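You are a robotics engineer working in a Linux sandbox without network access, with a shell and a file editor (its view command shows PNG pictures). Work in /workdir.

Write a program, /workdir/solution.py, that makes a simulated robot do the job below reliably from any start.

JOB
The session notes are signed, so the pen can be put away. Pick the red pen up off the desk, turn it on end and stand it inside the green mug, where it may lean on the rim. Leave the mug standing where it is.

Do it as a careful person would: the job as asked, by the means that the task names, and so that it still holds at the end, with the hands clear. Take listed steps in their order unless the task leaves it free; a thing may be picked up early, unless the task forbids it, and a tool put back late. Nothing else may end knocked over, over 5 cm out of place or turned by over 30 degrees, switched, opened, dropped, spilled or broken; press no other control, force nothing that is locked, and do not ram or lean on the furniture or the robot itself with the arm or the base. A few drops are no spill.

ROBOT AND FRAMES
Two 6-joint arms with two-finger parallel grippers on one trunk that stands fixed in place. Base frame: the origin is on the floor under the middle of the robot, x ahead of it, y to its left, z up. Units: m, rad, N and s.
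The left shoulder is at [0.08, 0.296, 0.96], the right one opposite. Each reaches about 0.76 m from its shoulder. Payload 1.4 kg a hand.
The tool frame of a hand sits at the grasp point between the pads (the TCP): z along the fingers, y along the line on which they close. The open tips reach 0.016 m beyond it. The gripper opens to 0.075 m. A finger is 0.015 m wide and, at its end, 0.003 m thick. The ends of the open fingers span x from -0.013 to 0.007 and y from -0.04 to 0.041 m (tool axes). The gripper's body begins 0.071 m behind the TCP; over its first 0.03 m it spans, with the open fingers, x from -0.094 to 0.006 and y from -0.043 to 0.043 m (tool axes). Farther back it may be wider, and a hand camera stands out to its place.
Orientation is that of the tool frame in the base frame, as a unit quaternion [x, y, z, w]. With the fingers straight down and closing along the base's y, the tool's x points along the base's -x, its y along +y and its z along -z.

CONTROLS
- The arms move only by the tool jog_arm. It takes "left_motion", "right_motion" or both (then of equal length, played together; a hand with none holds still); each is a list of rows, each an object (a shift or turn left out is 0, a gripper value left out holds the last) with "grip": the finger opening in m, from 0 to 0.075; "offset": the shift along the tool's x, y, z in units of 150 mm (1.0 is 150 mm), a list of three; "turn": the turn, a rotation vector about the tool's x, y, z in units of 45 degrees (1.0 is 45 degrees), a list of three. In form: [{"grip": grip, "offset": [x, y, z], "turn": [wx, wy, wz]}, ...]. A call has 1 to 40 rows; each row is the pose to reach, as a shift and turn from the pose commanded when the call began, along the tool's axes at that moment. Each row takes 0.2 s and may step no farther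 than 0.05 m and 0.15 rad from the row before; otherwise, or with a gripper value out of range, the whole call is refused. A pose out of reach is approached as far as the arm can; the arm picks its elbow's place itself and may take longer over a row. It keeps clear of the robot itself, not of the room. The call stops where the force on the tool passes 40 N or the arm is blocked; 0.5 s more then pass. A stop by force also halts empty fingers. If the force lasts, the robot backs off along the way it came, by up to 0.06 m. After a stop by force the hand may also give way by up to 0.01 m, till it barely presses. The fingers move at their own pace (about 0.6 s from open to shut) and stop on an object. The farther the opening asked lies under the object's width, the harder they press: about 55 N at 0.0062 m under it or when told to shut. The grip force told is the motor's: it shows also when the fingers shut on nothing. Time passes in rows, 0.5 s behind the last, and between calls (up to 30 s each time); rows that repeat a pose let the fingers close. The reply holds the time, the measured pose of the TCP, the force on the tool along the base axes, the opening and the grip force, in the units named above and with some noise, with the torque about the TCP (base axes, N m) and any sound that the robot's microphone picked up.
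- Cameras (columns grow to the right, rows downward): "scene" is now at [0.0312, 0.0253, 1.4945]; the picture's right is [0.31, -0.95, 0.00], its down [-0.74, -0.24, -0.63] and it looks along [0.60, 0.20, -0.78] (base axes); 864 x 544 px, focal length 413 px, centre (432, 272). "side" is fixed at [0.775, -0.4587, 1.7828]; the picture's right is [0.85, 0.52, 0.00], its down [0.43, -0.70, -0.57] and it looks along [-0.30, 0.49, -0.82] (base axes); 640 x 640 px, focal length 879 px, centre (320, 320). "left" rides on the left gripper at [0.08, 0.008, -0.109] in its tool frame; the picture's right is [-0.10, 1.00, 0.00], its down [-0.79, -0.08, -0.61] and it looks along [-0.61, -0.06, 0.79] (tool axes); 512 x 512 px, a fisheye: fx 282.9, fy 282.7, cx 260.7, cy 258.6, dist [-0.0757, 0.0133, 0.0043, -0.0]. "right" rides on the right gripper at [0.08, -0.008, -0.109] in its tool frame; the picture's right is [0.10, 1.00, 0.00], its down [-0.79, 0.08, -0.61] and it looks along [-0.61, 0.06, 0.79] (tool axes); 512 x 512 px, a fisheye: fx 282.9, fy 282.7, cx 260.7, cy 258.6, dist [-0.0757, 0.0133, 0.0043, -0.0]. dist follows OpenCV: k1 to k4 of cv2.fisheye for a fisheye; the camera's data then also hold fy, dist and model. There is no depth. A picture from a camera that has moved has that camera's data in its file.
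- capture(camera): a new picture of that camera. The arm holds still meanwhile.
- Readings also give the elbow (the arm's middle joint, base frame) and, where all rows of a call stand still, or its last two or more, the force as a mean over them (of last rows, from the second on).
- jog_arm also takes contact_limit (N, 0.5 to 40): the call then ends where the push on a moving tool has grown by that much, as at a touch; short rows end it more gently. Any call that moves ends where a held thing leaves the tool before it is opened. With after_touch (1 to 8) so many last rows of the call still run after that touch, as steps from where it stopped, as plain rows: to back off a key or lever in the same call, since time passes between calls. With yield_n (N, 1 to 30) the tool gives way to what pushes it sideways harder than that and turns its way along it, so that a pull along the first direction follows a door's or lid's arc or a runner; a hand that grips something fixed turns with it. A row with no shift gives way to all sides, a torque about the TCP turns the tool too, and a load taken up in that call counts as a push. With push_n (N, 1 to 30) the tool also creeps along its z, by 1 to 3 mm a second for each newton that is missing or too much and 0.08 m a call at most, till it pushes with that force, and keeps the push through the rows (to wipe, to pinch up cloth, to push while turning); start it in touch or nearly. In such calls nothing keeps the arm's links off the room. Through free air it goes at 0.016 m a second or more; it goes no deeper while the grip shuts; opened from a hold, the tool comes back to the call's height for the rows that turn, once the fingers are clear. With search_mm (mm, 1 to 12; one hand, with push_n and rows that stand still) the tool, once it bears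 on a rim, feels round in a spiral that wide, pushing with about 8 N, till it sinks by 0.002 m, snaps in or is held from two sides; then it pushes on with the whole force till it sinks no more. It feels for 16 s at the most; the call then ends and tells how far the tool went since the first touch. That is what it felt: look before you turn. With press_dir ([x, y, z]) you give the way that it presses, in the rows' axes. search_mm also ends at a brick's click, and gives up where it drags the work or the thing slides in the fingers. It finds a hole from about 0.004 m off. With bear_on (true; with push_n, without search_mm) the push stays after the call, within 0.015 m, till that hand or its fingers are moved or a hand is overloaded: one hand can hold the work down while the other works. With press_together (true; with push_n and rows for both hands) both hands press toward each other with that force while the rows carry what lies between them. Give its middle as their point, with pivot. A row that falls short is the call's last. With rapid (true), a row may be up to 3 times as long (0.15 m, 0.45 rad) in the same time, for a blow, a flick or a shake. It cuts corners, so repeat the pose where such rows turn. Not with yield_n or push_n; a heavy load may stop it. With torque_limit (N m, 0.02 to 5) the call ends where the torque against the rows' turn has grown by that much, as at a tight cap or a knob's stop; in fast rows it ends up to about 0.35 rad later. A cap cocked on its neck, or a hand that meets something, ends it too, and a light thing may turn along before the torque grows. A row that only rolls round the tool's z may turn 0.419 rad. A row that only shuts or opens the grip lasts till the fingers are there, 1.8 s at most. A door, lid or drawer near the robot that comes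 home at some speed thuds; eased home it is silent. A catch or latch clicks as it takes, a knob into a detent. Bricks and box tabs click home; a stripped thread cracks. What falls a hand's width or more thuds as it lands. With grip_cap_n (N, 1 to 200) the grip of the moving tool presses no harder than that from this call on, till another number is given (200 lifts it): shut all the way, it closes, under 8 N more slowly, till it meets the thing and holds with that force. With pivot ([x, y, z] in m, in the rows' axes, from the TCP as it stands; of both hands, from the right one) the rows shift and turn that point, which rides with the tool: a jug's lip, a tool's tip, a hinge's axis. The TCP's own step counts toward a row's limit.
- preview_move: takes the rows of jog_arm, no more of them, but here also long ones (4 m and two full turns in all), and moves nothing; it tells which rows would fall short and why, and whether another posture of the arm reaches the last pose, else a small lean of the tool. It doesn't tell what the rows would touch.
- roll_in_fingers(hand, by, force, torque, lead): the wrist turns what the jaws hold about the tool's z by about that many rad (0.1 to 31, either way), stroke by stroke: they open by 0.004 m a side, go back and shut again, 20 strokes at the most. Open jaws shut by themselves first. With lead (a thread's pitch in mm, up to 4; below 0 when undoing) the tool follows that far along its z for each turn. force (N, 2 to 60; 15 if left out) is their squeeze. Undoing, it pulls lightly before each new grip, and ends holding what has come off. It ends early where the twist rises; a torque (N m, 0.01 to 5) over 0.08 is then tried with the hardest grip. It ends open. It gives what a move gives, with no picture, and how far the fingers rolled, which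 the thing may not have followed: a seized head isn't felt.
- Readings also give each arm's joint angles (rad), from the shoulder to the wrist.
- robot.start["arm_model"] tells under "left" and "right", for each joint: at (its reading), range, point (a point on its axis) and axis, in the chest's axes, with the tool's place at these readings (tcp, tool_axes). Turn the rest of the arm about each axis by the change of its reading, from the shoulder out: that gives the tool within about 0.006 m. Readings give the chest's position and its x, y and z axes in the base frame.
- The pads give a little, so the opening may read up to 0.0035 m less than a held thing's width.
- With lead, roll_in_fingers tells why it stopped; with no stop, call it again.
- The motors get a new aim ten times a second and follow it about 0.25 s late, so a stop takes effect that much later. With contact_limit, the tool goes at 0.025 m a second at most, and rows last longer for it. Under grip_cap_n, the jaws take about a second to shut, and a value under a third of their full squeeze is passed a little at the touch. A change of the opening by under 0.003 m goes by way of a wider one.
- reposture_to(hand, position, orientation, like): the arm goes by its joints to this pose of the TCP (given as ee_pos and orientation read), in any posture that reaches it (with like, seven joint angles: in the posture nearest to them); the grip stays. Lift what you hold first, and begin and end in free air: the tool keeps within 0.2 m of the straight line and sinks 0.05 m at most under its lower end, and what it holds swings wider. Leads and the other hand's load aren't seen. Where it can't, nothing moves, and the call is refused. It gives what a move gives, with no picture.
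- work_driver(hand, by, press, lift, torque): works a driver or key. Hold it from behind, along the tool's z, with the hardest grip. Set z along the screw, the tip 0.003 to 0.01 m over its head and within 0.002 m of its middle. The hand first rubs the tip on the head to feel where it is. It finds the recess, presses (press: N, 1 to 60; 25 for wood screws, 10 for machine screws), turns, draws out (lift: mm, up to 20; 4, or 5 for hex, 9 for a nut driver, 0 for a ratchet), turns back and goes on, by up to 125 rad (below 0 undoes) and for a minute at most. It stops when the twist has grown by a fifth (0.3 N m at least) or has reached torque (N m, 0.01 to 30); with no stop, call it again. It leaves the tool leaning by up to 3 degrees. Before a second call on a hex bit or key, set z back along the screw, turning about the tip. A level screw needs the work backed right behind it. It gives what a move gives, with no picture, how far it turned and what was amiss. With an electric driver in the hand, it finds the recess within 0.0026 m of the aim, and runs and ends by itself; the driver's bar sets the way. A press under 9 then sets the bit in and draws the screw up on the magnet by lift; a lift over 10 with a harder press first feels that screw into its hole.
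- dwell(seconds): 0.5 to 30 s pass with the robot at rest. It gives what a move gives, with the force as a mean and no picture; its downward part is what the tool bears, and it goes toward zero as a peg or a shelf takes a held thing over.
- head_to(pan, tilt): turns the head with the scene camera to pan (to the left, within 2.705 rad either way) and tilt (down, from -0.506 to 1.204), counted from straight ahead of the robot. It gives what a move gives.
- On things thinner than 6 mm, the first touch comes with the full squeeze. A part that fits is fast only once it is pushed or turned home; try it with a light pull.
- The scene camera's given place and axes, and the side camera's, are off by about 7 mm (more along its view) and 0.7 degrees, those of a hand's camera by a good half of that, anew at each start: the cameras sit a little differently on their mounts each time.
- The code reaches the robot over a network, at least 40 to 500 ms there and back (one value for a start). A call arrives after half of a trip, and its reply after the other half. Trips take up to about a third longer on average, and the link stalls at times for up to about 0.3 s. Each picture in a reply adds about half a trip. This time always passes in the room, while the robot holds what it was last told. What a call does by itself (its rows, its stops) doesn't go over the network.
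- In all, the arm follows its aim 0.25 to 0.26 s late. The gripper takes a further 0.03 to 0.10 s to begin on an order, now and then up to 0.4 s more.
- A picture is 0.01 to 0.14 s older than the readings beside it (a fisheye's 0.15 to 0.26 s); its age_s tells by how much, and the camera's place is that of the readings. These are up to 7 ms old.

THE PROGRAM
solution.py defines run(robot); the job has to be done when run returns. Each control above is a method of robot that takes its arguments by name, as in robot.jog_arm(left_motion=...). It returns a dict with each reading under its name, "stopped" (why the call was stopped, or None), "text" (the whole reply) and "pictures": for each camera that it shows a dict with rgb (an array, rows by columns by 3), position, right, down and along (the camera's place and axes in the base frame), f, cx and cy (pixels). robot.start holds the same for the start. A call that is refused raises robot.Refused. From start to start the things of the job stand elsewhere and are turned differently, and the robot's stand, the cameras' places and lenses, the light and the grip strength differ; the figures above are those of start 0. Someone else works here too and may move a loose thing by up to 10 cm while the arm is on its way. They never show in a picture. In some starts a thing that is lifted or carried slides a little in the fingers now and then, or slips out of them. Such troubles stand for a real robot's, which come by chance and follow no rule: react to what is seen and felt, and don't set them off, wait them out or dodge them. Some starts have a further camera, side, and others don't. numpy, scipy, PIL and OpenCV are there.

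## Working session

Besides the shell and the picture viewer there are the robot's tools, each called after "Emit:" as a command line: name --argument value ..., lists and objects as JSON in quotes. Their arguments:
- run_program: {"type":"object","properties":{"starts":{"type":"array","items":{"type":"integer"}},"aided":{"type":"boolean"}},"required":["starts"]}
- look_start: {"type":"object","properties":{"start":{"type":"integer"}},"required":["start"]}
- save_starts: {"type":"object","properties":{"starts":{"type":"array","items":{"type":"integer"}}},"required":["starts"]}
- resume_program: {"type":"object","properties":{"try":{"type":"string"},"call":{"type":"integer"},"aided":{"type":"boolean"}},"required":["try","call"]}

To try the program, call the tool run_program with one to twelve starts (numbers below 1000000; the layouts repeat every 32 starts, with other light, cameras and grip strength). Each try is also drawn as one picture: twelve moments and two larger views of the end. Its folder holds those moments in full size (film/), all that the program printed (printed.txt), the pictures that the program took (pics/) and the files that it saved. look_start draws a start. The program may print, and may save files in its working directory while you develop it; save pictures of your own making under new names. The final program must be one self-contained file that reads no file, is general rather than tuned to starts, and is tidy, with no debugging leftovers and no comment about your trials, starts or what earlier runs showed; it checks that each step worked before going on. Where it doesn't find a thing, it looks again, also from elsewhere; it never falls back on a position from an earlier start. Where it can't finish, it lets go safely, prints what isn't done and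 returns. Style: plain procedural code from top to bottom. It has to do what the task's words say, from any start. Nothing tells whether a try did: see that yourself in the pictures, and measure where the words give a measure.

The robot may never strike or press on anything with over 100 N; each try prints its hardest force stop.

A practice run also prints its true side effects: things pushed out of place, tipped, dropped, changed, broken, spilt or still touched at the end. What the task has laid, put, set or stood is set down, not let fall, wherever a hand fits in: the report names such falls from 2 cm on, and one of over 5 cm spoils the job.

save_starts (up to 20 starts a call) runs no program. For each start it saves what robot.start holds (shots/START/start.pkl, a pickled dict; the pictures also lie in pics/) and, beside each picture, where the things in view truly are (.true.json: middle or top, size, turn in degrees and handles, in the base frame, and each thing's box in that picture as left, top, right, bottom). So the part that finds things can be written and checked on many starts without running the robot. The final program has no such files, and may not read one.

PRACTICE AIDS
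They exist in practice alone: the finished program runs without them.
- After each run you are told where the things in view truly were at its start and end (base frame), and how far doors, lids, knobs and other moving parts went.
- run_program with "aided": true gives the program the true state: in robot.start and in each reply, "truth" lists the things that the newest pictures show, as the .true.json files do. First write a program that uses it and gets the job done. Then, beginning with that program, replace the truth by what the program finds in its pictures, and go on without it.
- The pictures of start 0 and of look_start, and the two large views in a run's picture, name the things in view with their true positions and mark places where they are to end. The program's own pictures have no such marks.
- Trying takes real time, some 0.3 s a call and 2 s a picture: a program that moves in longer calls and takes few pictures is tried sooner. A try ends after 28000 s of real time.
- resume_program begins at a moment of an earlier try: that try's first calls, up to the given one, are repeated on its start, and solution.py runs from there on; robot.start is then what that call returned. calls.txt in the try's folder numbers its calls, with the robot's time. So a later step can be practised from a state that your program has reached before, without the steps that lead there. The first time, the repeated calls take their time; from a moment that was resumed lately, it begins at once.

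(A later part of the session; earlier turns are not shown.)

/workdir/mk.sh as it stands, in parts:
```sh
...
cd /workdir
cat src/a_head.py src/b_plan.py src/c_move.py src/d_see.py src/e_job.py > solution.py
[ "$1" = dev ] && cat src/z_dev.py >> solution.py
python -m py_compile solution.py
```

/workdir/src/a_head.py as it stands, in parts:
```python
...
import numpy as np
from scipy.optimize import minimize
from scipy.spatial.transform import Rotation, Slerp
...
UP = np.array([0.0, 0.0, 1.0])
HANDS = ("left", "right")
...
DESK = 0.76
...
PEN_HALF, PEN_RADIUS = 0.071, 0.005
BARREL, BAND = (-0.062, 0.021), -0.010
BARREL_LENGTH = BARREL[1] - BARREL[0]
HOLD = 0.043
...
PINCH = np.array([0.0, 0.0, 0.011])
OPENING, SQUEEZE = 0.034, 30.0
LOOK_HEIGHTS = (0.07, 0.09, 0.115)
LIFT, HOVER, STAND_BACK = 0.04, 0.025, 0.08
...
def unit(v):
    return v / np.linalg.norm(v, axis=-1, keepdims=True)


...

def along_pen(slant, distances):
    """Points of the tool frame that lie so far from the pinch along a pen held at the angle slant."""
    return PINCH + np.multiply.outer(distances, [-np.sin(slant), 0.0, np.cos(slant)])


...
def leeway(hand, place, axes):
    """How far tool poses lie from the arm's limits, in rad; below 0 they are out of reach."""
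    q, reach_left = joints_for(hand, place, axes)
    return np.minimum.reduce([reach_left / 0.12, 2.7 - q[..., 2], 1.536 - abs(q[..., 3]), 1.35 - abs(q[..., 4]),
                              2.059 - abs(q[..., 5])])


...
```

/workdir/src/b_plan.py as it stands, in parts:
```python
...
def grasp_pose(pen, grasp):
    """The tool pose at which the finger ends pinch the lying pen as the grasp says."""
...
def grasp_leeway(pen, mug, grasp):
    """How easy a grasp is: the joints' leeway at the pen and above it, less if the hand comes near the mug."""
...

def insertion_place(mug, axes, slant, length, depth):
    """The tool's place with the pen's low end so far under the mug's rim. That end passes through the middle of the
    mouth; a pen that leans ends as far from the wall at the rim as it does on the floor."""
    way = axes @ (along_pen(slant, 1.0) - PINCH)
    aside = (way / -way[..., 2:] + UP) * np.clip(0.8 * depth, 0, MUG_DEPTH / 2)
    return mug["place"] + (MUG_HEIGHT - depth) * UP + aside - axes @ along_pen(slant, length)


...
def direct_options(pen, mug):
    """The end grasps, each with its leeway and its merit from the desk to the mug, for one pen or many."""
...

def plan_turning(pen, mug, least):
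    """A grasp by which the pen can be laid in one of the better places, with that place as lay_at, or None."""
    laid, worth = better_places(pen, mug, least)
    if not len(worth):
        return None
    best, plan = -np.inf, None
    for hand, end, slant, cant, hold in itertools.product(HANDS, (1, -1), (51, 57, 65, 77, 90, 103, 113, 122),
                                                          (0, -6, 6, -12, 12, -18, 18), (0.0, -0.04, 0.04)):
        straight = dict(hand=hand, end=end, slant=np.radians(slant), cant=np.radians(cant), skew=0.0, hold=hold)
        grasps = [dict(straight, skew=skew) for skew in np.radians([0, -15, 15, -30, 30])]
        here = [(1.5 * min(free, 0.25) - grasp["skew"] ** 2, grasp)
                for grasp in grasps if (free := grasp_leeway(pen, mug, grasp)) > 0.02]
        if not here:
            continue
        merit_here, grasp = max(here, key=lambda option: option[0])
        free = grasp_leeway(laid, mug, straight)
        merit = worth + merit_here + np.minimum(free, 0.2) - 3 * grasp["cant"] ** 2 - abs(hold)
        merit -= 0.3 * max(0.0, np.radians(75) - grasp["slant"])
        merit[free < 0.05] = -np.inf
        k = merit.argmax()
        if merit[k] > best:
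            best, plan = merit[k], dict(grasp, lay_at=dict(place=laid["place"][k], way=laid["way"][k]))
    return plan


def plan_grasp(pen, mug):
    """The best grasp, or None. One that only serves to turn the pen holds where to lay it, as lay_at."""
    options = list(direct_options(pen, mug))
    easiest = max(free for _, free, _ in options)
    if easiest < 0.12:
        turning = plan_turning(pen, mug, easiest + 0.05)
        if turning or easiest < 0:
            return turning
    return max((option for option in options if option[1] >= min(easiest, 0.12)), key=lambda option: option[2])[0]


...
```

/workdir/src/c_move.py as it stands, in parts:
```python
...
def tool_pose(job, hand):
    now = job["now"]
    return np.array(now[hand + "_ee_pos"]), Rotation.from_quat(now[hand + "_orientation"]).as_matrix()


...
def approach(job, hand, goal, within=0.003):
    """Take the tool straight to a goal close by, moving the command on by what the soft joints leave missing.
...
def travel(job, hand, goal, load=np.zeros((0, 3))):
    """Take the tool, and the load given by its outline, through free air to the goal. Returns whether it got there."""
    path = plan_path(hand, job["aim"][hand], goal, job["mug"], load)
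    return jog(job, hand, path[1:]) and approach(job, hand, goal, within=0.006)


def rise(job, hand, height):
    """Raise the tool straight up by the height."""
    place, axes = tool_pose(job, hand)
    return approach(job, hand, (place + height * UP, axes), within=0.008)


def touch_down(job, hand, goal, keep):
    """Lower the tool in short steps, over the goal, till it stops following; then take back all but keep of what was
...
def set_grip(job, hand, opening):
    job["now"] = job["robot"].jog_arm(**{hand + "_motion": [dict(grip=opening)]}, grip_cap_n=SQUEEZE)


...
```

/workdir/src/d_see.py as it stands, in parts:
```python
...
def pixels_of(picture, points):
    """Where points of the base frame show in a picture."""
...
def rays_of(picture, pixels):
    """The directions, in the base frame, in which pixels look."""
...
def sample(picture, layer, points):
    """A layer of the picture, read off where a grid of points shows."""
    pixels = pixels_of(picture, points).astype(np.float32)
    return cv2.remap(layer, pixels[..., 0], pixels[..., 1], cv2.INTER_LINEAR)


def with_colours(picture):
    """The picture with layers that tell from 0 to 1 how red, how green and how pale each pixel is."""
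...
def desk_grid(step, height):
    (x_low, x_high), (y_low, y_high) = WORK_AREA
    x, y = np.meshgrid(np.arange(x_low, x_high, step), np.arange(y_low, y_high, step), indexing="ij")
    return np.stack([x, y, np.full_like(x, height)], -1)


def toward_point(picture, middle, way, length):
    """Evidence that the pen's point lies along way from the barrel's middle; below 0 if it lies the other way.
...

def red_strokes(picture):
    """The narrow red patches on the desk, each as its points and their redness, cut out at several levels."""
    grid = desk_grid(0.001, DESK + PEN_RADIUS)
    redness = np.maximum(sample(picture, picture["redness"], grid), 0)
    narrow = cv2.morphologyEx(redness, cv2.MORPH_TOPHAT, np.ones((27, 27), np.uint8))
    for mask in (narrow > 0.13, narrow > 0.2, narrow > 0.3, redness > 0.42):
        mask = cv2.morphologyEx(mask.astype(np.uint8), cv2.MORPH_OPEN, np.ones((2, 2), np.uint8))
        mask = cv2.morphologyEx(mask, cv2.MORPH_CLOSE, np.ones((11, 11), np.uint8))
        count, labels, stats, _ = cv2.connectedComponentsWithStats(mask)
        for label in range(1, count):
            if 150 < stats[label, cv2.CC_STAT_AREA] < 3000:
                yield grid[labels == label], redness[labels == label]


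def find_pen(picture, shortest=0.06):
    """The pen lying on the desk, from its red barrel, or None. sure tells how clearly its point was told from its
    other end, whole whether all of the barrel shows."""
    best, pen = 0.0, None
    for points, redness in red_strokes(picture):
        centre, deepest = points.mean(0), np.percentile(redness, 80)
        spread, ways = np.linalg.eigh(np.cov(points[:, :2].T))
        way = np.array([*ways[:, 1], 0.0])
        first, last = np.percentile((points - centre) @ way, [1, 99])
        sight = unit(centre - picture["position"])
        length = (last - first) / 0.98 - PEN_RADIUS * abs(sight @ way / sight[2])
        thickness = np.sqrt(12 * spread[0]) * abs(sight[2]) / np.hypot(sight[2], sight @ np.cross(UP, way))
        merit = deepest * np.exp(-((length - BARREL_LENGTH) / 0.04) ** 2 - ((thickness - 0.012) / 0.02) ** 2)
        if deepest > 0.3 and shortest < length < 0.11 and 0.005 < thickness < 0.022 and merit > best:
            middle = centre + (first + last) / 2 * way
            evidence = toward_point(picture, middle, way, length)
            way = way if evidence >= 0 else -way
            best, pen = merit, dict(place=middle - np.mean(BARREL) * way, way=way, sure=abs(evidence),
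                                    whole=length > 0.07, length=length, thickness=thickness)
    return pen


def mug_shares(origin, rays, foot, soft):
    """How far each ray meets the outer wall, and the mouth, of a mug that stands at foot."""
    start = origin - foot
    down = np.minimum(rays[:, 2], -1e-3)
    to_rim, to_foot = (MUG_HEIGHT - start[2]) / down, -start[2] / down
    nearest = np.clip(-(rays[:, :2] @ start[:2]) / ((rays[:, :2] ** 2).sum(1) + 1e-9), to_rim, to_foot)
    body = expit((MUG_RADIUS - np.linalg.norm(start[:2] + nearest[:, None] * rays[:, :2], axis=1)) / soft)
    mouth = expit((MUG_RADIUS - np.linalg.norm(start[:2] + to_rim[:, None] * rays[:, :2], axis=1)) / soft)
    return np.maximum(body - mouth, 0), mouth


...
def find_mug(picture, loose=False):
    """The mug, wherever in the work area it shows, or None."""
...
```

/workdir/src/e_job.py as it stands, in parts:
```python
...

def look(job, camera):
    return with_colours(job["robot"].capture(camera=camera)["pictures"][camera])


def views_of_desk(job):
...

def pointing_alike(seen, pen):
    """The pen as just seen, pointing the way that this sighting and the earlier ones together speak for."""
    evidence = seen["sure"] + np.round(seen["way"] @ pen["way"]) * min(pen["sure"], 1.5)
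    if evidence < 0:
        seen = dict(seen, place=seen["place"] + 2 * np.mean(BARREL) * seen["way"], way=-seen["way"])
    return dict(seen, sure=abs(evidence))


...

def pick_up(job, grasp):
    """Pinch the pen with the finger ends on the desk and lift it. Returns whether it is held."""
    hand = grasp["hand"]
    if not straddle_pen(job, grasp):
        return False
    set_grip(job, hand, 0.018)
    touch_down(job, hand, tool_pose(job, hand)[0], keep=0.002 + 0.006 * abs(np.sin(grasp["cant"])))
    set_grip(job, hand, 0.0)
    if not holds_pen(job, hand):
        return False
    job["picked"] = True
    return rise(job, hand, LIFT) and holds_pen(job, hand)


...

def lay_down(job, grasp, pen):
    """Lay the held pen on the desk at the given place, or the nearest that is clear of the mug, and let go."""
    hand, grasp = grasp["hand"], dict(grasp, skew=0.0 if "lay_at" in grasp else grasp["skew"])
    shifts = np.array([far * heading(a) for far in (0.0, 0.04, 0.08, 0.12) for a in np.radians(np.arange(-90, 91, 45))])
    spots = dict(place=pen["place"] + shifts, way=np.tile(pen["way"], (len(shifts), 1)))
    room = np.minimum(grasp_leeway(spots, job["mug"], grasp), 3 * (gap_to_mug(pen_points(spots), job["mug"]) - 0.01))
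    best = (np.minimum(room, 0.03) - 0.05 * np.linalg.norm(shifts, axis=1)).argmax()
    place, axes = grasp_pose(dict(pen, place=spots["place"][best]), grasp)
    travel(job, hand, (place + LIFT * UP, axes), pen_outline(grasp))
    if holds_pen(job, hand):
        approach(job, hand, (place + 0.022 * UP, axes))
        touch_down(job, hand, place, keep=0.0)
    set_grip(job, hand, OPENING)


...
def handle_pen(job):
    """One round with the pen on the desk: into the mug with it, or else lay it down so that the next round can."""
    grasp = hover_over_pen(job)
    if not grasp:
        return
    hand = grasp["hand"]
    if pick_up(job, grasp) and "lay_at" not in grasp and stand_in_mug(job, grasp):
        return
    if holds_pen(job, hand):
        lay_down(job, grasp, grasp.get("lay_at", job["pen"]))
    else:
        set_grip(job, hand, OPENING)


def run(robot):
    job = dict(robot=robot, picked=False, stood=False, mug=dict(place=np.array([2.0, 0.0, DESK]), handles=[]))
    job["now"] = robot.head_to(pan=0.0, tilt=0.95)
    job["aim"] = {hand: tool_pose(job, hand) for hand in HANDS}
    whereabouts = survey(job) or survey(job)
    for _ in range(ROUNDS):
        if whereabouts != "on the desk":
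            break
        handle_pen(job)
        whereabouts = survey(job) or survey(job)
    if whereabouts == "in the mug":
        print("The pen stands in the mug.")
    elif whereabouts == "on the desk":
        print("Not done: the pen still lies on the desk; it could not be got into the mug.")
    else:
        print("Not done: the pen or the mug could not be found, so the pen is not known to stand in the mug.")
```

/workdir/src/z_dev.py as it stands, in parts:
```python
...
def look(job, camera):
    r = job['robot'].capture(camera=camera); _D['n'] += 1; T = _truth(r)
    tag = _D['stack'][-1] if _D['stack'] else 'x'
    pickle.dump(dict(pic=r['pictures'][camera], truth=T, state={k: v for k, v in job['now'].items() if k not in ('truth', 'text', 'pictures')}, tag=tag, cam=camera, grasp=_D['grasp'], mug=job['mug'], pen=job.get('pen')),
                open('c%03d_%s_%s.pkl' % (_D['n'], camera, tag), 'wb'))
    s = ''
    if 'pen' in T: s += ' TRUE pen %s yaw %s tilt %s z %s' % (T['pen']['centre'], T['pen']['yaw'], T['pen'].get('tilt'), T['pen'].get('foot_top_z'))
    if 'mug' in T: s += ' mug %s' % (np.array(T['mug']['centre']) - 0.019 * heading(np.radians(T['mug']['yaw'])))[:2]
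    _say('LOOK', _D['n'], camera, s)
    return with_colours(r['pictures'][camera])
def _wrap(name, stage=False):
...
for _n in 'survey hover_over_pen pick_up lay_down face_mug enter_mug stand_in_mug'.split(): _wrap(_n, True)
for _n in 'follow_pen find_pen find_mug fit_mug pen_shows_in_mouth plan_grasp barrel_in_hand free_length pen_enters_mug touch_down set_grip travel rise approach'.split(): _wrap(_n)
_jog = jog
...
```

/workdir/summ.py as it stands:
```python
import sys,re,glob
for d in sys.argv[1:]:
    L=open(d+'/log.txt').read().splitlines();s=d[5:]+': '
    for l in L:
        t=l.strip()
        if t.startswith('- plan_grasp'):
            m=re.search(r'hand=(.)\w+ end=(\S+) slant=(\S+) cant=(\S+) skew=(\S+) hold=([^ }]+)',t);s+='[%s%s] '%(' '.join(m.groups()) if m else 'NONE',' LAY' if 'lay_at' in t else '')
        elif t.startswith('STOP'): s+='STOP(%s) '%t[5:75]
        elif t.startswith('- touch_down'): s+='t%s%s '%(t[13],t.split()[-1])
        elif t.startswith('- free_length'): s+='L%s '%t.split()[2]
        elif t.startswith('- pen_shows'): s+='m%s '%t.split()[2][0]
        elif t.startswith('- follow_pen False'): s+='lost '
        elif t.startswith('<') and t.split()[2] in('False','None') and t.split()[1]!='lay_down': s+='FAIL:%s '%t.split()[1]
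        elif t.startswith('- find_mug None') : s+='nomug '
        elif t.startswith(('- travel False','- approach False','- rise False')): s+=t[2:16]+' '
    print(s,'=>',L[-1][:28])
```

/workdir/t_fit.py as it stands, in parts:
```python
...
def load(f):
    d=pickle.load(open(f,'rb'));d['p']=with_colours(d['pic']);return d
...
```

View /workdir/pics/a.png

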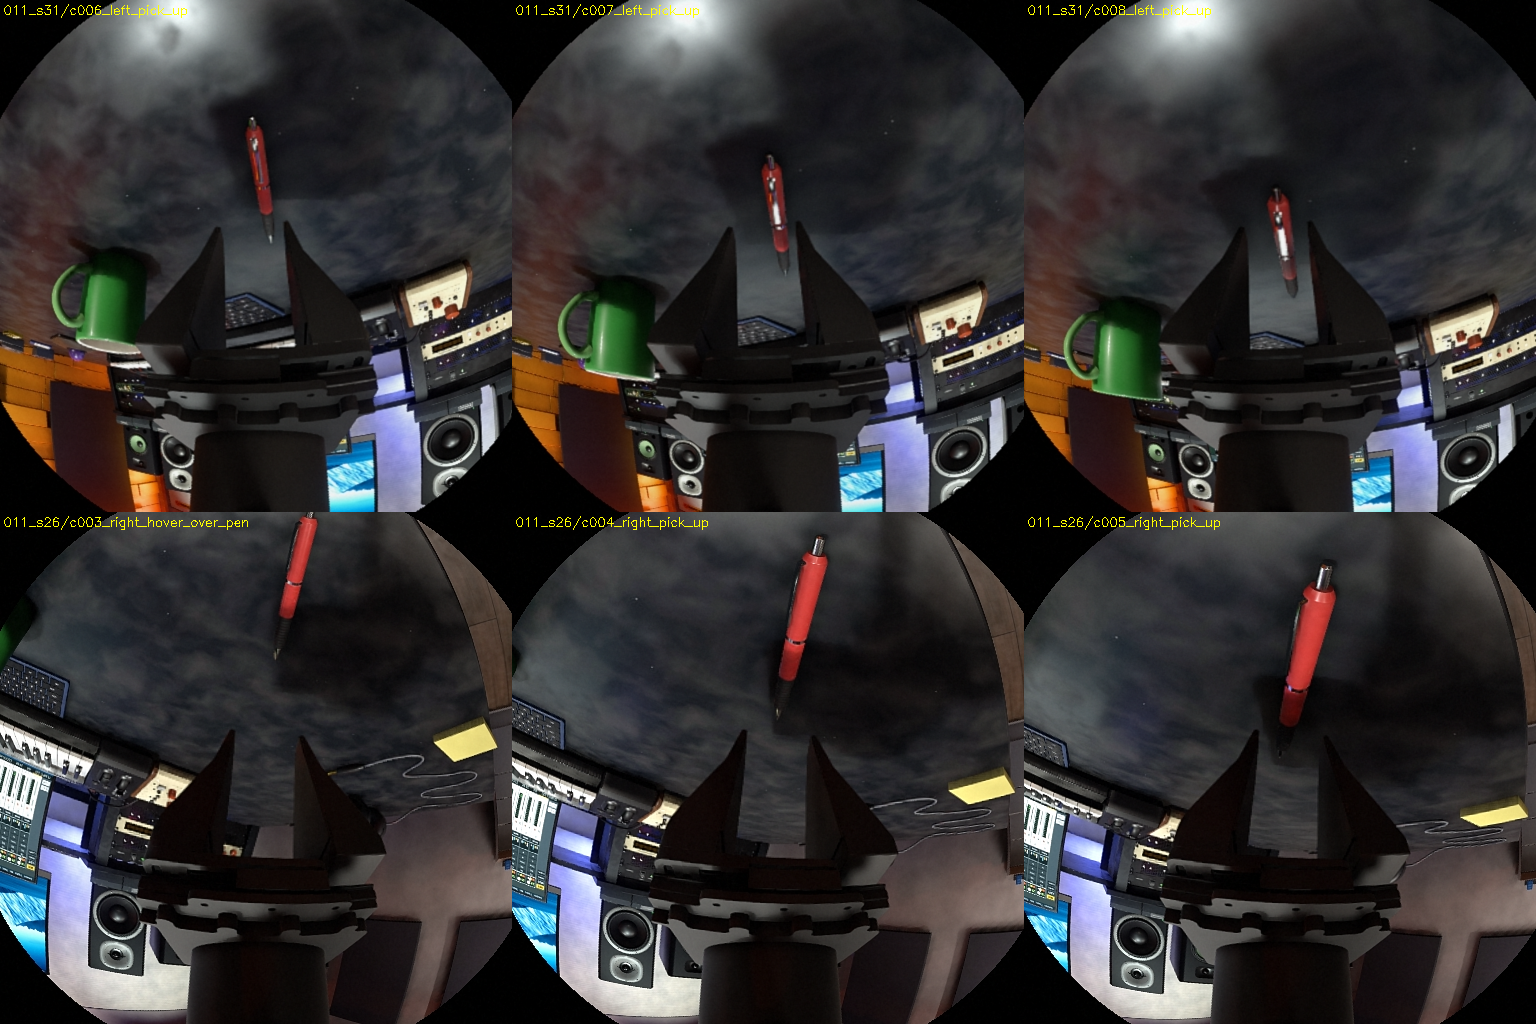

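```bash
cd /workdir && cp -r src src_v2 && python - <<'E'
p='src/a_head.py';s=open(p).read()
s=s.replace('from scipy.optimize import minimize','from scipy.optimize import least_squares, minimize')
s=s.replace('BARREL_LENGTH = BARREL[1] - BARREL[0]','BARREL_LENGTH, BARREL_MIDDLE = BARREL[1] - BARREL[0], (BARREL[0] + BARREL[1]) / 2')
s=s.replace('LOOK_HEIGHTS = (0.07, 0.09, 0.115)','LOOK_HEIGHTS = (0.115, 0.09, 0.07)')
s=s.replace('''def along_pen(slant''','''def barrel_middle(pen):
    return pen["place"] + BARREL_MIDDLE * pen["way"]


def along_pen(slant''')
open(p,'w').write(s)

p='src/d_see.py';s=open(p).read()
s=s.replace('np.mean(BARREL)','BARREL_MIDDLE')
old=s[s.index('def red_strokes'):s.index('def mug_shares')]
new='''def red_strokes(picture):
    """The narrow red patches on the desk, each as its points and their redness. They are cut out at several levels,
    and joined across short and long gaps, as the band and a glint on the clip leave them."""
    grid = desk_grid(0.001, DESK + PEN_RADIUS)
    redness = np.maximum(sample(picture, picture["redness"], grid), 0)
    narrow = cv2.morphologyEx(redness, cv2.MORPH_TOPHAT, np.ones((27, 27), np.uint8))
    for mask, gap in itertools.product((narrow > 0.13, narrow > 0.2, narrow > 0.3, redness > 0.42), (9, 35)):
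        mask = cv2.morphologyEx(mask.astype(np.uint8), cv2.MORPH_OPEN, np.ones((2, 2), np.uint8))
        labels = cv2.connectedComponents(cv2.dilate(mask, np.ones((gap, gap), np.uint8)))[1][mask > 0]
        points, reds = grid[mask > 0], redness[mask > 0]
        for label, area in enumerate(np.bincount(labels)):
            if 120 < area < 3000:
                yield points[labels == label], reds[labels == label]


def find_pen(picture, shortest=0.06):
    """The pen lying on the desk, from its red barrel, or None. ends are the pixels of the barrel's ends; sure tells
    how clearly the pen's point was told from its other end."""
    best, pen = 0.0, None
    for points, redness in red_strokes(picture):
        centre, deepest = points.mean(0), np.percentile(redness, 80)
        spread, ways = np.linalg.eigh(np.cov(points[:, :2].T))
        way = np.array([*ways[:, 1], 0.0])
        first, last = np.percentile((points - centre) @ way, [1, 99])
        sight = unit(centre - picture["position"])
        length = (last - first) / 0.98 - PEN_RADIUS * abs(sight @ way / sight[2])
        thickness = np.sqrt(12 * spread[0]) * abs(sight[2]) / np.hypot(sight[2], sight @ np.cross(UP, way))
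        merit = deepest * np.exp(-((length - BARREL_LENGTH) / 0.04) ** 2 - ((thickness - 0.012) / 0.02) ** 2)
        if deepest > 0.3 and shortest < length < 0.12 and 0.005 < thickness < 0.022 and merit > best:
            middle = centre + (first + last) / 2 * way
            evidence = toward_point(picture, middle, way, length)
            way = way if evidence >= 0 else -way
            best, pen = merit, dict(place=middle - BARREL_MIDDLE * way, way=way, sure=abs(evidence),
                                    ends=pixels_of(picture, middle + np.outer([-length / 2, length / 2], way)))
    return pen


def corrected(picture, misread):
    """A hand camera's picture, placed for a hand that is read too high by misread[0] and that truly leans, about
    its tool point, by the level rotation vector misread[1:]."""
    turn = Rotation.from_rotvec([*misread[1:], 0.0]).as_matrix()
    position = picture["tool"] + turn @ (picture["position"] - picture["tool"]) - misread[0] * UP
    return dict(picture, position=position, **{axis: turn @ picture[axis] for axis in ("right", "down", "along")})


def barrel_ends(sighting, misread):
    """Where on the desk the barrel's ends lie, going by a hand's picture and their pixels in it."""
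    picture = corrected(sighting[0], misread)
    rays = rays_of(picture, sighting[1])
    return picture["position"] + rays * (DESK + PEN_RADIUS - picture["position"][2]) / rays[:, 2:]


def fit_misread(sightings, felt):
    """The error in a hand's readings under which its sightings show a barrel of the right length in one place.
    felt is the error in height, if a touch on the desk has told it."""
    height, doubt = (0.003, 0.007) if felt is None else (felt, 0.002)

    def misfit(misread):
        ends = np.array([barrel_ends(sighting, misread) for sighting in sightings])
        errors = [*np.linalg.norm(ends[:, 1] - ends[:, 0], axis=1) - BARREL_LENGTH, *(ends - ends.mean(0)).ravel()]
        return [*np.arcsinh(np.array(errors) / 0.0015), (misread[0] - height) / doubt, *misread[1:] / 0.05]

    return least_squares(misfit, [height, 0.0, 0.0], x_scale=[0.01, 0.1, 0.1]).x


'''
s=s.replace(old,new)
s=s.replace('ray = unit(pen["place"] + BARREL_MIDDLE * pen["way"] - picture["position"])','ray = unit(barrel_middle(pen) - picture["position"])')
open(p,'w').write(s)

p='src/b_plan.py';s=open(p).read()
s=s.replace('''def insertion_place(''','''def hover_pose(pen, grasp):
    """The pose over a grasp from which the hand's camera sees the whole pen, as high as the arm reaches."""
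    place, axes = grasp_pose(pen, grasp)
    rising = UP + 0.5 * (axes[2, 0] < 0) * axes[:, 2] * [1, 1, 0] / axes[2, 2]
    height = next((h for h in LOOK_HEIGHTS if leeway(grasp["hand"], place + h * rising, axes) > 0.02), LOOK_HEIGHTS[-1])
    return place + height * rising, axes


def insertion_place(''',1)
s=s.replace('''def plan_turning(pen, mug, least):
    """A grasp by which the pen can be laid in one of the better places, with that place as lay_at, or None."""''','''def plan_turning(pen, mug, hands, least):
    """A grasp by which the pen can be laid in one of the better places, with its move and new_way, or None."""''')
s=s.replace('itertools.product(HANDS, (1, -1), (51,','itertools.product(hands, (1, -1), (51,')
s=s.replace('dict(grasp, lay_at=dict(place=laid["place"][k], way=laid["way"][k]))','dict(grasp, move=laid["place"][k] - pen["place"], new_way=laid["way"][k])')
s=s.replace('''def plan_grasp(pen, mug):
    """The best grasp, or None. One that only serves to turn the pen holds where to lay it, as lay_at."""
    options = list(direct_options(pen, mug))
''','''def plan_grasp(pen, mug, hands):
    """The best grasp with one of the hands, to stand the pen in the mug or else to turn it first, or None."""
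    options = [option for option in direct_options(pen, mug) if option[0]["hand"] in hands]
''')
s=s.replace('plan_turning(pen, mug, easiest + 0.05)','plan_turning(pen, mug, hands, easiest + 0.05)')
open(p,'w').write(s)

p='src/e_job.py';s=open(p).read()
s=s.replace('''def look(job, camera):
    return with_colours(job["robot"].capture(camera=camera)["pictures"][camera])
''','''def look(job, camera):
    picture = with_colours(job["robot"].capture(camera=camera)["pictures"][camera])
    return dict(picture, tool=tool_pose(job, camera)[0]) if camera in HANDS else picture
''')
old=s[s.index('def pointing_alike'):s.index('def pick_up')]
new='''def add_sighting(job, picture, seen, felt=None):
    """The pen in the frame of a hand's readings, from the newest of that hand's sightings. It keeps its way round,
    and also its place lengthwise unless the whole barrel shows."""
    pen = job["pen"]
    job["sightings"].append((picture, seen["ends"] if seen["way"] @ pen["way"] > 0 else seen["ends"][::-1]))
    job["misread"] = fit_misread(job["sightings"], felt)
    ends = barrel_ends(job["sightings"][-1], job["misread"]) + job["misread"][0] * UP
    way, middle = unit(ends[1] - ends[0]), ends.mean(0)
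    if np.linalg.norm(ends[1] - ends[0]) < 0.88 * BARREL_LENGTH:
        middle += (barrel_middle(pen) - middle) @ way * way
    return dict(pen, place=middle - BARREL_MIDDLE * way, way=way)


def correct_places(job, pen):
    """Take over a better reading of the pen's place. The mug keeps its place beside the pen."""
    off = barrel_middle(pen) - barrel_middle(job["pen"])
    job.update(pen=pen, mug=dict(job["mug"], place=job["mug"]["place"] + off))


def check_layout(job, hand):
    """Look at the pen and the mug from above. Returns whether they are still where they were taken to be."""
    picture = look(job, hand)
    seen = find_pen(picture, shortest=0.05)
    if not seen:
        return False
    job["sightings"] = []
    pen = add_sighting(job, picture, seen)
    if np.linalg.norm(pen["place"] - job["pen"]["place"]) > job["tolerance"] or pen["way"] @ job["pen"]["way"] < 0.96:
        return False
    evidence = np.sign(seen["way"] @ pen["way"]) * seen["sure"] + min(pen["sure"], 1.5)
    if evidence < 0:
        pen = dict(pen, place=pen["place"] + 2 * BARREL_MIDDLE * pen["way"], way=-pen["way"])
    correct_places(job, dict(pen, sure=abs(evidence)))
    mug = find_mug(corrected(picture, job["misread"]))
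    return (not mug or np.linalg.norm(mug["place"] - pen["place"]) > 0.2
            or np.linalg.norm(mug["place"] - job["mug"]["place"]) < job["tolerance"])


def hover_over_pen(job):
    """Bring a hand over the pen and correct the plan by that hand's camera. Returns the grasp, or None."""
    grasp = plan_grasp(job["pen"], job["mug"], job["hands"])
    job["hands"] = HANDS
    for _ in range(3):
        if not grasp:
            break
        hand, way = grasp["hand"], job["pen"]["way"]
        set_grip(job, hand, OPENING)
        if not (travel(job, hand, hover_pose(job["pen"], grasp)) and check_layout(job, hand)):
            job["tolerance"] += 0.01
            return None
        if way @ job["pen"]["way"] > 0 and grasp_leeway(job["pen"], job["mug"], grasp) > -0.02:
            return grasp
        grasp = plan_grasp(job["pen"], job["mug"], [hand])
        job["hands"] = HANDS if grasp else [other for other in HANDS if other != hand]
    return None


def follow_pen(job, hand, felt=None):
    """Correct the pen's place by a close picture. Returns whether it is taken to lie still where it did; once it
    has been seen from close by, the fingers may hide it."""
    picture, pen = look(job, hand), job["pen"]
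    seen = find_pen(corrected(picture, job["misread"]), shortest=0.04)
    if not seen:
        return len(job["sightings"]) > 1
    off = (barrel_middle(seen) - barrel_middle(pen)) * [1, 1, 0]
    if abs(seen["way"] @ pen["way"]) < 0.98 or abs(off @ np.cross(UP, pen["way"])) > 0.02 or abs(off @ pen["way"]) > 0.03:
        return False
    correct_places(job, add_sighting(job, picture, seen, felt))
    return True


def straddle_pen(job, grasp):
    """Set the open finger ends on the desk, one on each side of the pen. Returns whether the pen lies between them."""
    hand = grasp["hand"]
    for height, move in ((0.06, travel), (0.028, approach)):
        place, axes = grasp_pose(job["pen"], grasp)
        if not (move(job, hand, (place + height * UP, axes)) and follow_pen(job, hand)):
            return False
    for allowed in (0.005, 0.007, 0.01):
        place, axes = grasp_pose(job["pen"], grasp)
        if not approach(job, hand, (place + 0.022 * UP, axes), within=0.0025):
            break
        touch_down(job, hand, place, keep=0.002)
        touched = tool_pose(job, hand)[0]
        on_desk = place[2] - job["misread"][0] + 0.0015 + 0.6 * OPENING * abs(np.sin(grasp["cant"]))
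        if not follow_pen(job, hand, felt=touched[2] - on_desk):
            break
        if abs((grasp_pose(job["pen"], grasp)[0] - touched)[:2] @ axes[:2, 1]) < allowed:
            return True
        rise(job, hand, 0.022)
    return False


'''
s=s.replace(old,new)
s=s.replace('''def lay_down(job, grasp, pen):
    """Lay the held pen on the desk at the given place, or the nearest that is clear of the mug, and let go."""
    hand, grasp = grasp["hand"], dict(grasp, skew=0.0 if "lay_at" in grasp else grasp["skew"])
''','''def lay_down(job, grasp):
    """Lay the held pen where the grasp says or else back, or as near to that as is clear of the mug, and let go."""
    hand, pen = grasp["hand"], job["pen"]
    if "move" in grasp:
        grasp, pen = dict(grasp, skew=0.0), dict(place=pen["place"] + grasp["move"], way=grasp["new_way"])
''')
s=s.replace('"lay_at" not in grasp','"move" not in grasp').replace('lay_down(job, grasp, grasp.get("lay_at", job["pen"]))','lay_down(job, grasp)')
s=s.replace('''    job = dict(robot=robot, picked=False, stood=False, mug=dict(place=np.array([2.0, 0.0, DESK]), handles=[]))
''','''    job = dict(robot=robot, picked=False, stood=False, hands=HANDS, tolerance=0.045,
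               mug=dict(place=np.array([2.0, 0.0, DESK]), handles=[]))
''')
open(p,'w').write(s)

p='src/z_dev.py';s=open(p).read()
s=s.replace("    return with_colours(r['pictures'][camera])","    picture = with_colours(r['pictures'][camera])\n    return dict(picture, tool=tool_pose(job, camera)[0]) if camera in HANDS else picture")
s=s.replace("'follow_pen find_pen","'check_layout fit_misread add_sighting follow_pen find_pen")
open(p,'w').write(s)
s=open('summ.py').read().replace("'lay_at' in t","'move=' in t");open('summ.py','w').write(s)
E
./mk.sh dev
cat > t_ba.py <<'E'
import pickle,glob,sys,os,re,time
exec(''.join(open('src/%s.py'%n).read() for n in 'a_head b_plan c_move d_see e_job'.split()))
np.set_printoptions(precision=0,suppress=True,linewidth=220)
def look(job,cam):
    d=job['d'];p=with_colours(d['pic']);return dict(p,tool=np.array(d['state'][cam+'_ee_pos']))
E=[]
for run in sorted(glob.glob('runs/009*')+glob.glob('runs/01*')):
    fs=sorted(glob.glob(run+'/c*.pkl'),key=lambda f:int(os.path.basename(f)[1:].split('_')[0]));n=0
    for k,f in enumerate(fs[:-3]):
        if 'hover' not in f or 'survey' not in fs[k-1]: continue
        j=k
        while 'hover' in fs[j+1]: j+=1
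        seq=[fs[j]]
        for g in fs[j+1:]:
            if 'pick_up' not in g: break
            seq.append(g)
        if len(seq)<3: continue
        n+=1
        if n>2: continue
        D=[pickle.load(open(g,'rb')) for g in seq[:3]+seq[3:][-1:]];g=D[1]['grasp'];h=g['hand'];d0=pickle.load(open(f,'rb'))
        job=dict(pen=d0['pen'],mug=d0['mug'],tolerance=0.045,d=D[0]);head=job['pen']
        t=time.time();ok=[check_layout(job,h)];est=[(job['pen'],job.get('misread'))]
        if 'misread' not in job: print(f,'NOT FOUND');continue
        m=find_mug(corrected(look(job,h),job['misread']));md='--' if not m else '%.0f@%.0f'%(np.linalg.norm(m['place']-job['mug']['place'])*1e3,np.linalg.norm(m['place']-job['pen']['place'])*1e3)
        touch=None
        for j,d in enumerate(D[1:]):
            job['d']=d
            if j==2:
                R=Rotation.from_quat(d['state'][h+'_orientation']).as_matrix()
                touch=d['state'][h+'_ee_pos'][2]+(R@PINCH)[2]-DESK-PEN_RADIUS-0.0015-0.6*OPENING*abs(np.sin(g['cant']))
            n0=len(job['sightings']);r=follow_pen(job,h,touch);ok.append(r and len(job['sightings'])-n0);est.append((job['pen'],job['misread']))
        ref=est[-1];w=ref[0]['way']*g['end'];M=np.array([w,np.cross(UP,w),UP]);e=[M@(x[0]['place']-ref[0]['place'])*1000 for x in est[:3]];E.append(e)
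        if g['slant']>0 or not all(ok) or abs(np.array(e[1:])).max()>5 or np.linalg.norm(barrel_middle(est[0][0])-barrel_middle(head))>.025:
          print(f[5:21].ljust(16),'%4.0f %3.0f %3.0f'%tuple(np.degrees([g['slant'],g['cant'],g['skew']])),[int(x) for x in ok],'off %.0f'%(np.linalg.norm(barrel_middle(est[0][0])-barrel_middle(head))*1e3),'mug',md,*e,touch and round(touch*1000),'tilt',np.degrees(M[:2,:2]@ref[1][1:]),'%.1fs'%(time.time()-t),flush=True)
E=np.array(E);np.set_printoptions(precision=1);print(len(E),E.std(0),abs(E).max(0),sep='\n')
E
timeout 550 python t_ba.py
```

```text
009_start11/c02_  -70  -6   0 [1, 1, 1, 1] off 8 mug 11@192 [-2.  9.  1.] [-5.  3. -1.] [-2.  1.  1.] 1 tilt [-4. -0.] 0.6s
009_start13/c02_   51   0   0 [1, 1, 1, 1] off 13 mug -- [-3.  1. -7.] [-2. -3. -5.] [ 1. -1. -2.] 2 tilt [-1. -4.] 0.3s
009_start13/c07_  -58   0   0 [1, 1, 1, 1] off 7 mug -- [ 7.  1. -2.] [-1. -2. -9.] [-1. -1. -8.] 4 tilt [-1. -1.] 0.7s
009_start24/c02_   51  12 -15 [1, 1, 0] off 11 mug 10@112 [0. 2. 6.] [0. 0. 0.] [0. 0. 0.] None tilt [-0. -0.] 0.4s
009_start24/c06_   57   6 -15 [1, 1, 1, 1] off 14 mug 14@93 [4. 3. 2.] [-1.  7.  1.] [-1.  2.  1.] -5 tilt [-2.  1.] 0.4s
009_start8/c05_l   77   0   0 [1, 1, 1, 1] off 3 mug 21@315 [1. 7. 3.] [1. 2. 1.] [ 1. -0.  1.] 0 tilt [-3.  1.] 0.5s
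010_start14/c002  -70   0   0 [1, 1, 0] off 6 mug 6@253 [ 4. -2.  4.] [0. 0. 0.] [0. 0. 0.] None tilt [1. 1.] 0.5s
010_start16/c002   77   0   0 [1, 1, 1, 1] off 5 mug 9@182 [-3. -5.  2.] [-2. -2.  0.] [-1. -0. -1.] -1 tilt [ 2. -3.] 0.6s
010_start17/c002  -58   0 -12 [1, 1, 1, 1] off 4 mug 9@204 [ 5.  5. -5.] [ 1.  0. -8.] [-0. -0. -8.] 8 tilt [-2.  1.] 0.5s
010_start18/c002   65   0   0 [1, 1, 1, 1] off 14 mug 5@172 [ 2. -4. -2.] [ 3.  2. -1.] [ 2.  1. -1.] 1 tilt [ 2. -2.] 0.4s
010_start18/c007  -70   0   0 [1, 1, 1, 1] off 16 mug 8@176 [-4.  1. -0.] [-3. -2. -5.] [ 1. -0. -8.] 0 tilt [-1. -2.] 0.4s
010_start19/c005   77   0   0 [1, 1, 1, 1] off 3 mug 12@198 [-2. -4.  0.] [-0. -2.  2.] [-0. -0.  2.] -1 tilt [ 1. -2.] 0.6s
010_start21/c002  -70   0   0 [1, 1, 0] off 14 mug 7@188 [4. 5. 0.] [0. 0. 0.] [0. 0. 0.] None tilt [-2.  2.] 0.4s
010_start6/c002_  -58   0 -12 [1, 1, 1, 1] off 13 mug 24@214 [-0. 17. -4.] [-0.  5. -2.] [ 1.  3. -2.] 2 tilt [-7. -2.] 0.5s
010_start8/c002_   77   0   0 [1, 1, 0] off 7 mug 7@247 [3. 6. 1.] [0. 0. 0.] [0. 0. 0.] None tilt [-2.  0.] 0.5s
011_start22/c002   77   0   0 [1, 1, 1, 1] off 23 mug -- [ 6. -7. -3.] [ 0. -2. -2.] [ 1. -0. -0.] 4 tilt [3. 1.] 0.6s
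011_start25/c002   65   6   0 [1, 1, 1, 1] off 28 mug 23@158 [ 8. -9. -7.] [ 4. -0. -9.] [ 2.  2. -3.] 7 tilt [4. 2.] 0.5s
011_start26/c002   51   6   0 [1, 1, 1] off 36 mug -- [ 8. -4. -0.] [ 2. -0. -1.] [0. 0. 0.] None tilt [2. 6.] 0.6s
011_start26/c022   51   6   0 [1, 1, 1] off 36 mug -- [ 8. -2. -0.] [ 1.  1. -2.] [0. 0. 0.] None tilt [1. 6.] 0.4s
011_start29/c002   51   6   0 [1, 1, 1, 1] off 32 mug 38@195 [-2. 11.  2.] [ 0.  0. -2.] [ 0.  0. -1.] -9 tilt [-4. -5.] 0.6s
011_start29/c008  -58   0   0 [1, 1, 1, 1] off 26 mug 10@229 [-1. -1. -1.] [ 2. -2.  0.] [ 1. -0. -1.] 2 tilt [ 0. -1.] 0.5s
011_start30/c002   65   0   0 [1, 1, 1, 1] off 20 mug 15@159 [ 3.  3. -2.] [-1.  0. -0.] [-1. -0.  0.] 4 tilt [-1.  1.] 0.6s
011_start31/c005   65   0   0 [1, 1, 1, 1] off 19 mug 31@224 [ 11. -15.  -2.] [10. -9. -7.] [ 8. -5. -5.] 3 tilt [4. 1.] 0.5s
011_start31/c010   65   0   0 [1, 1, 1, 1] off 18 mug 28@221 [ 10. -14.  -2.] [ 7. -9. -4.] [ 7. -7. -5.] 3 tilt [3. 1.] 0.5s
011_start45/c002   51   0   0 [1, 1, 1, 1] off 4 mug -- [-1.  1. -9.] [-2. -3. -7.] [ 3. -1. -4.] 2 tilt [-0. -5.] 0.3s
011_start45/c007  -58   0   0 [1, 1, 1, 1] off 21 mug -- [11.  2. -3.] [ 3. -1. -6.] [ 1. -2. -8.] 4 tilt [-1.  1.] 0.4s
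011_start56/c004   51  12 -15 [1, 1, 1, 1] off 19 mug 9@114 [4. 9. 5.] [ 2.  5. -2.] [ 3.  3. -2.] -7 tilt [-2.  0.] 0.4s
011_start56/c010  -58   6   0 [1, 1, 1, 1] off 13 mug -- [ 5. 11. -1.] [ 5.  1. -8.] [ 2.  1. -4.] 0 tilt [-4.  0.] 0.6s
47
[[4.5 6.8 2.9]
 [2.6 2.8 2.8]
 [2.1 1.7 2.6]]
[[11.5 17.5  9.4]
 [10.1  9.3  9.2]
 [ 8.4  6.8  8.3]]
```

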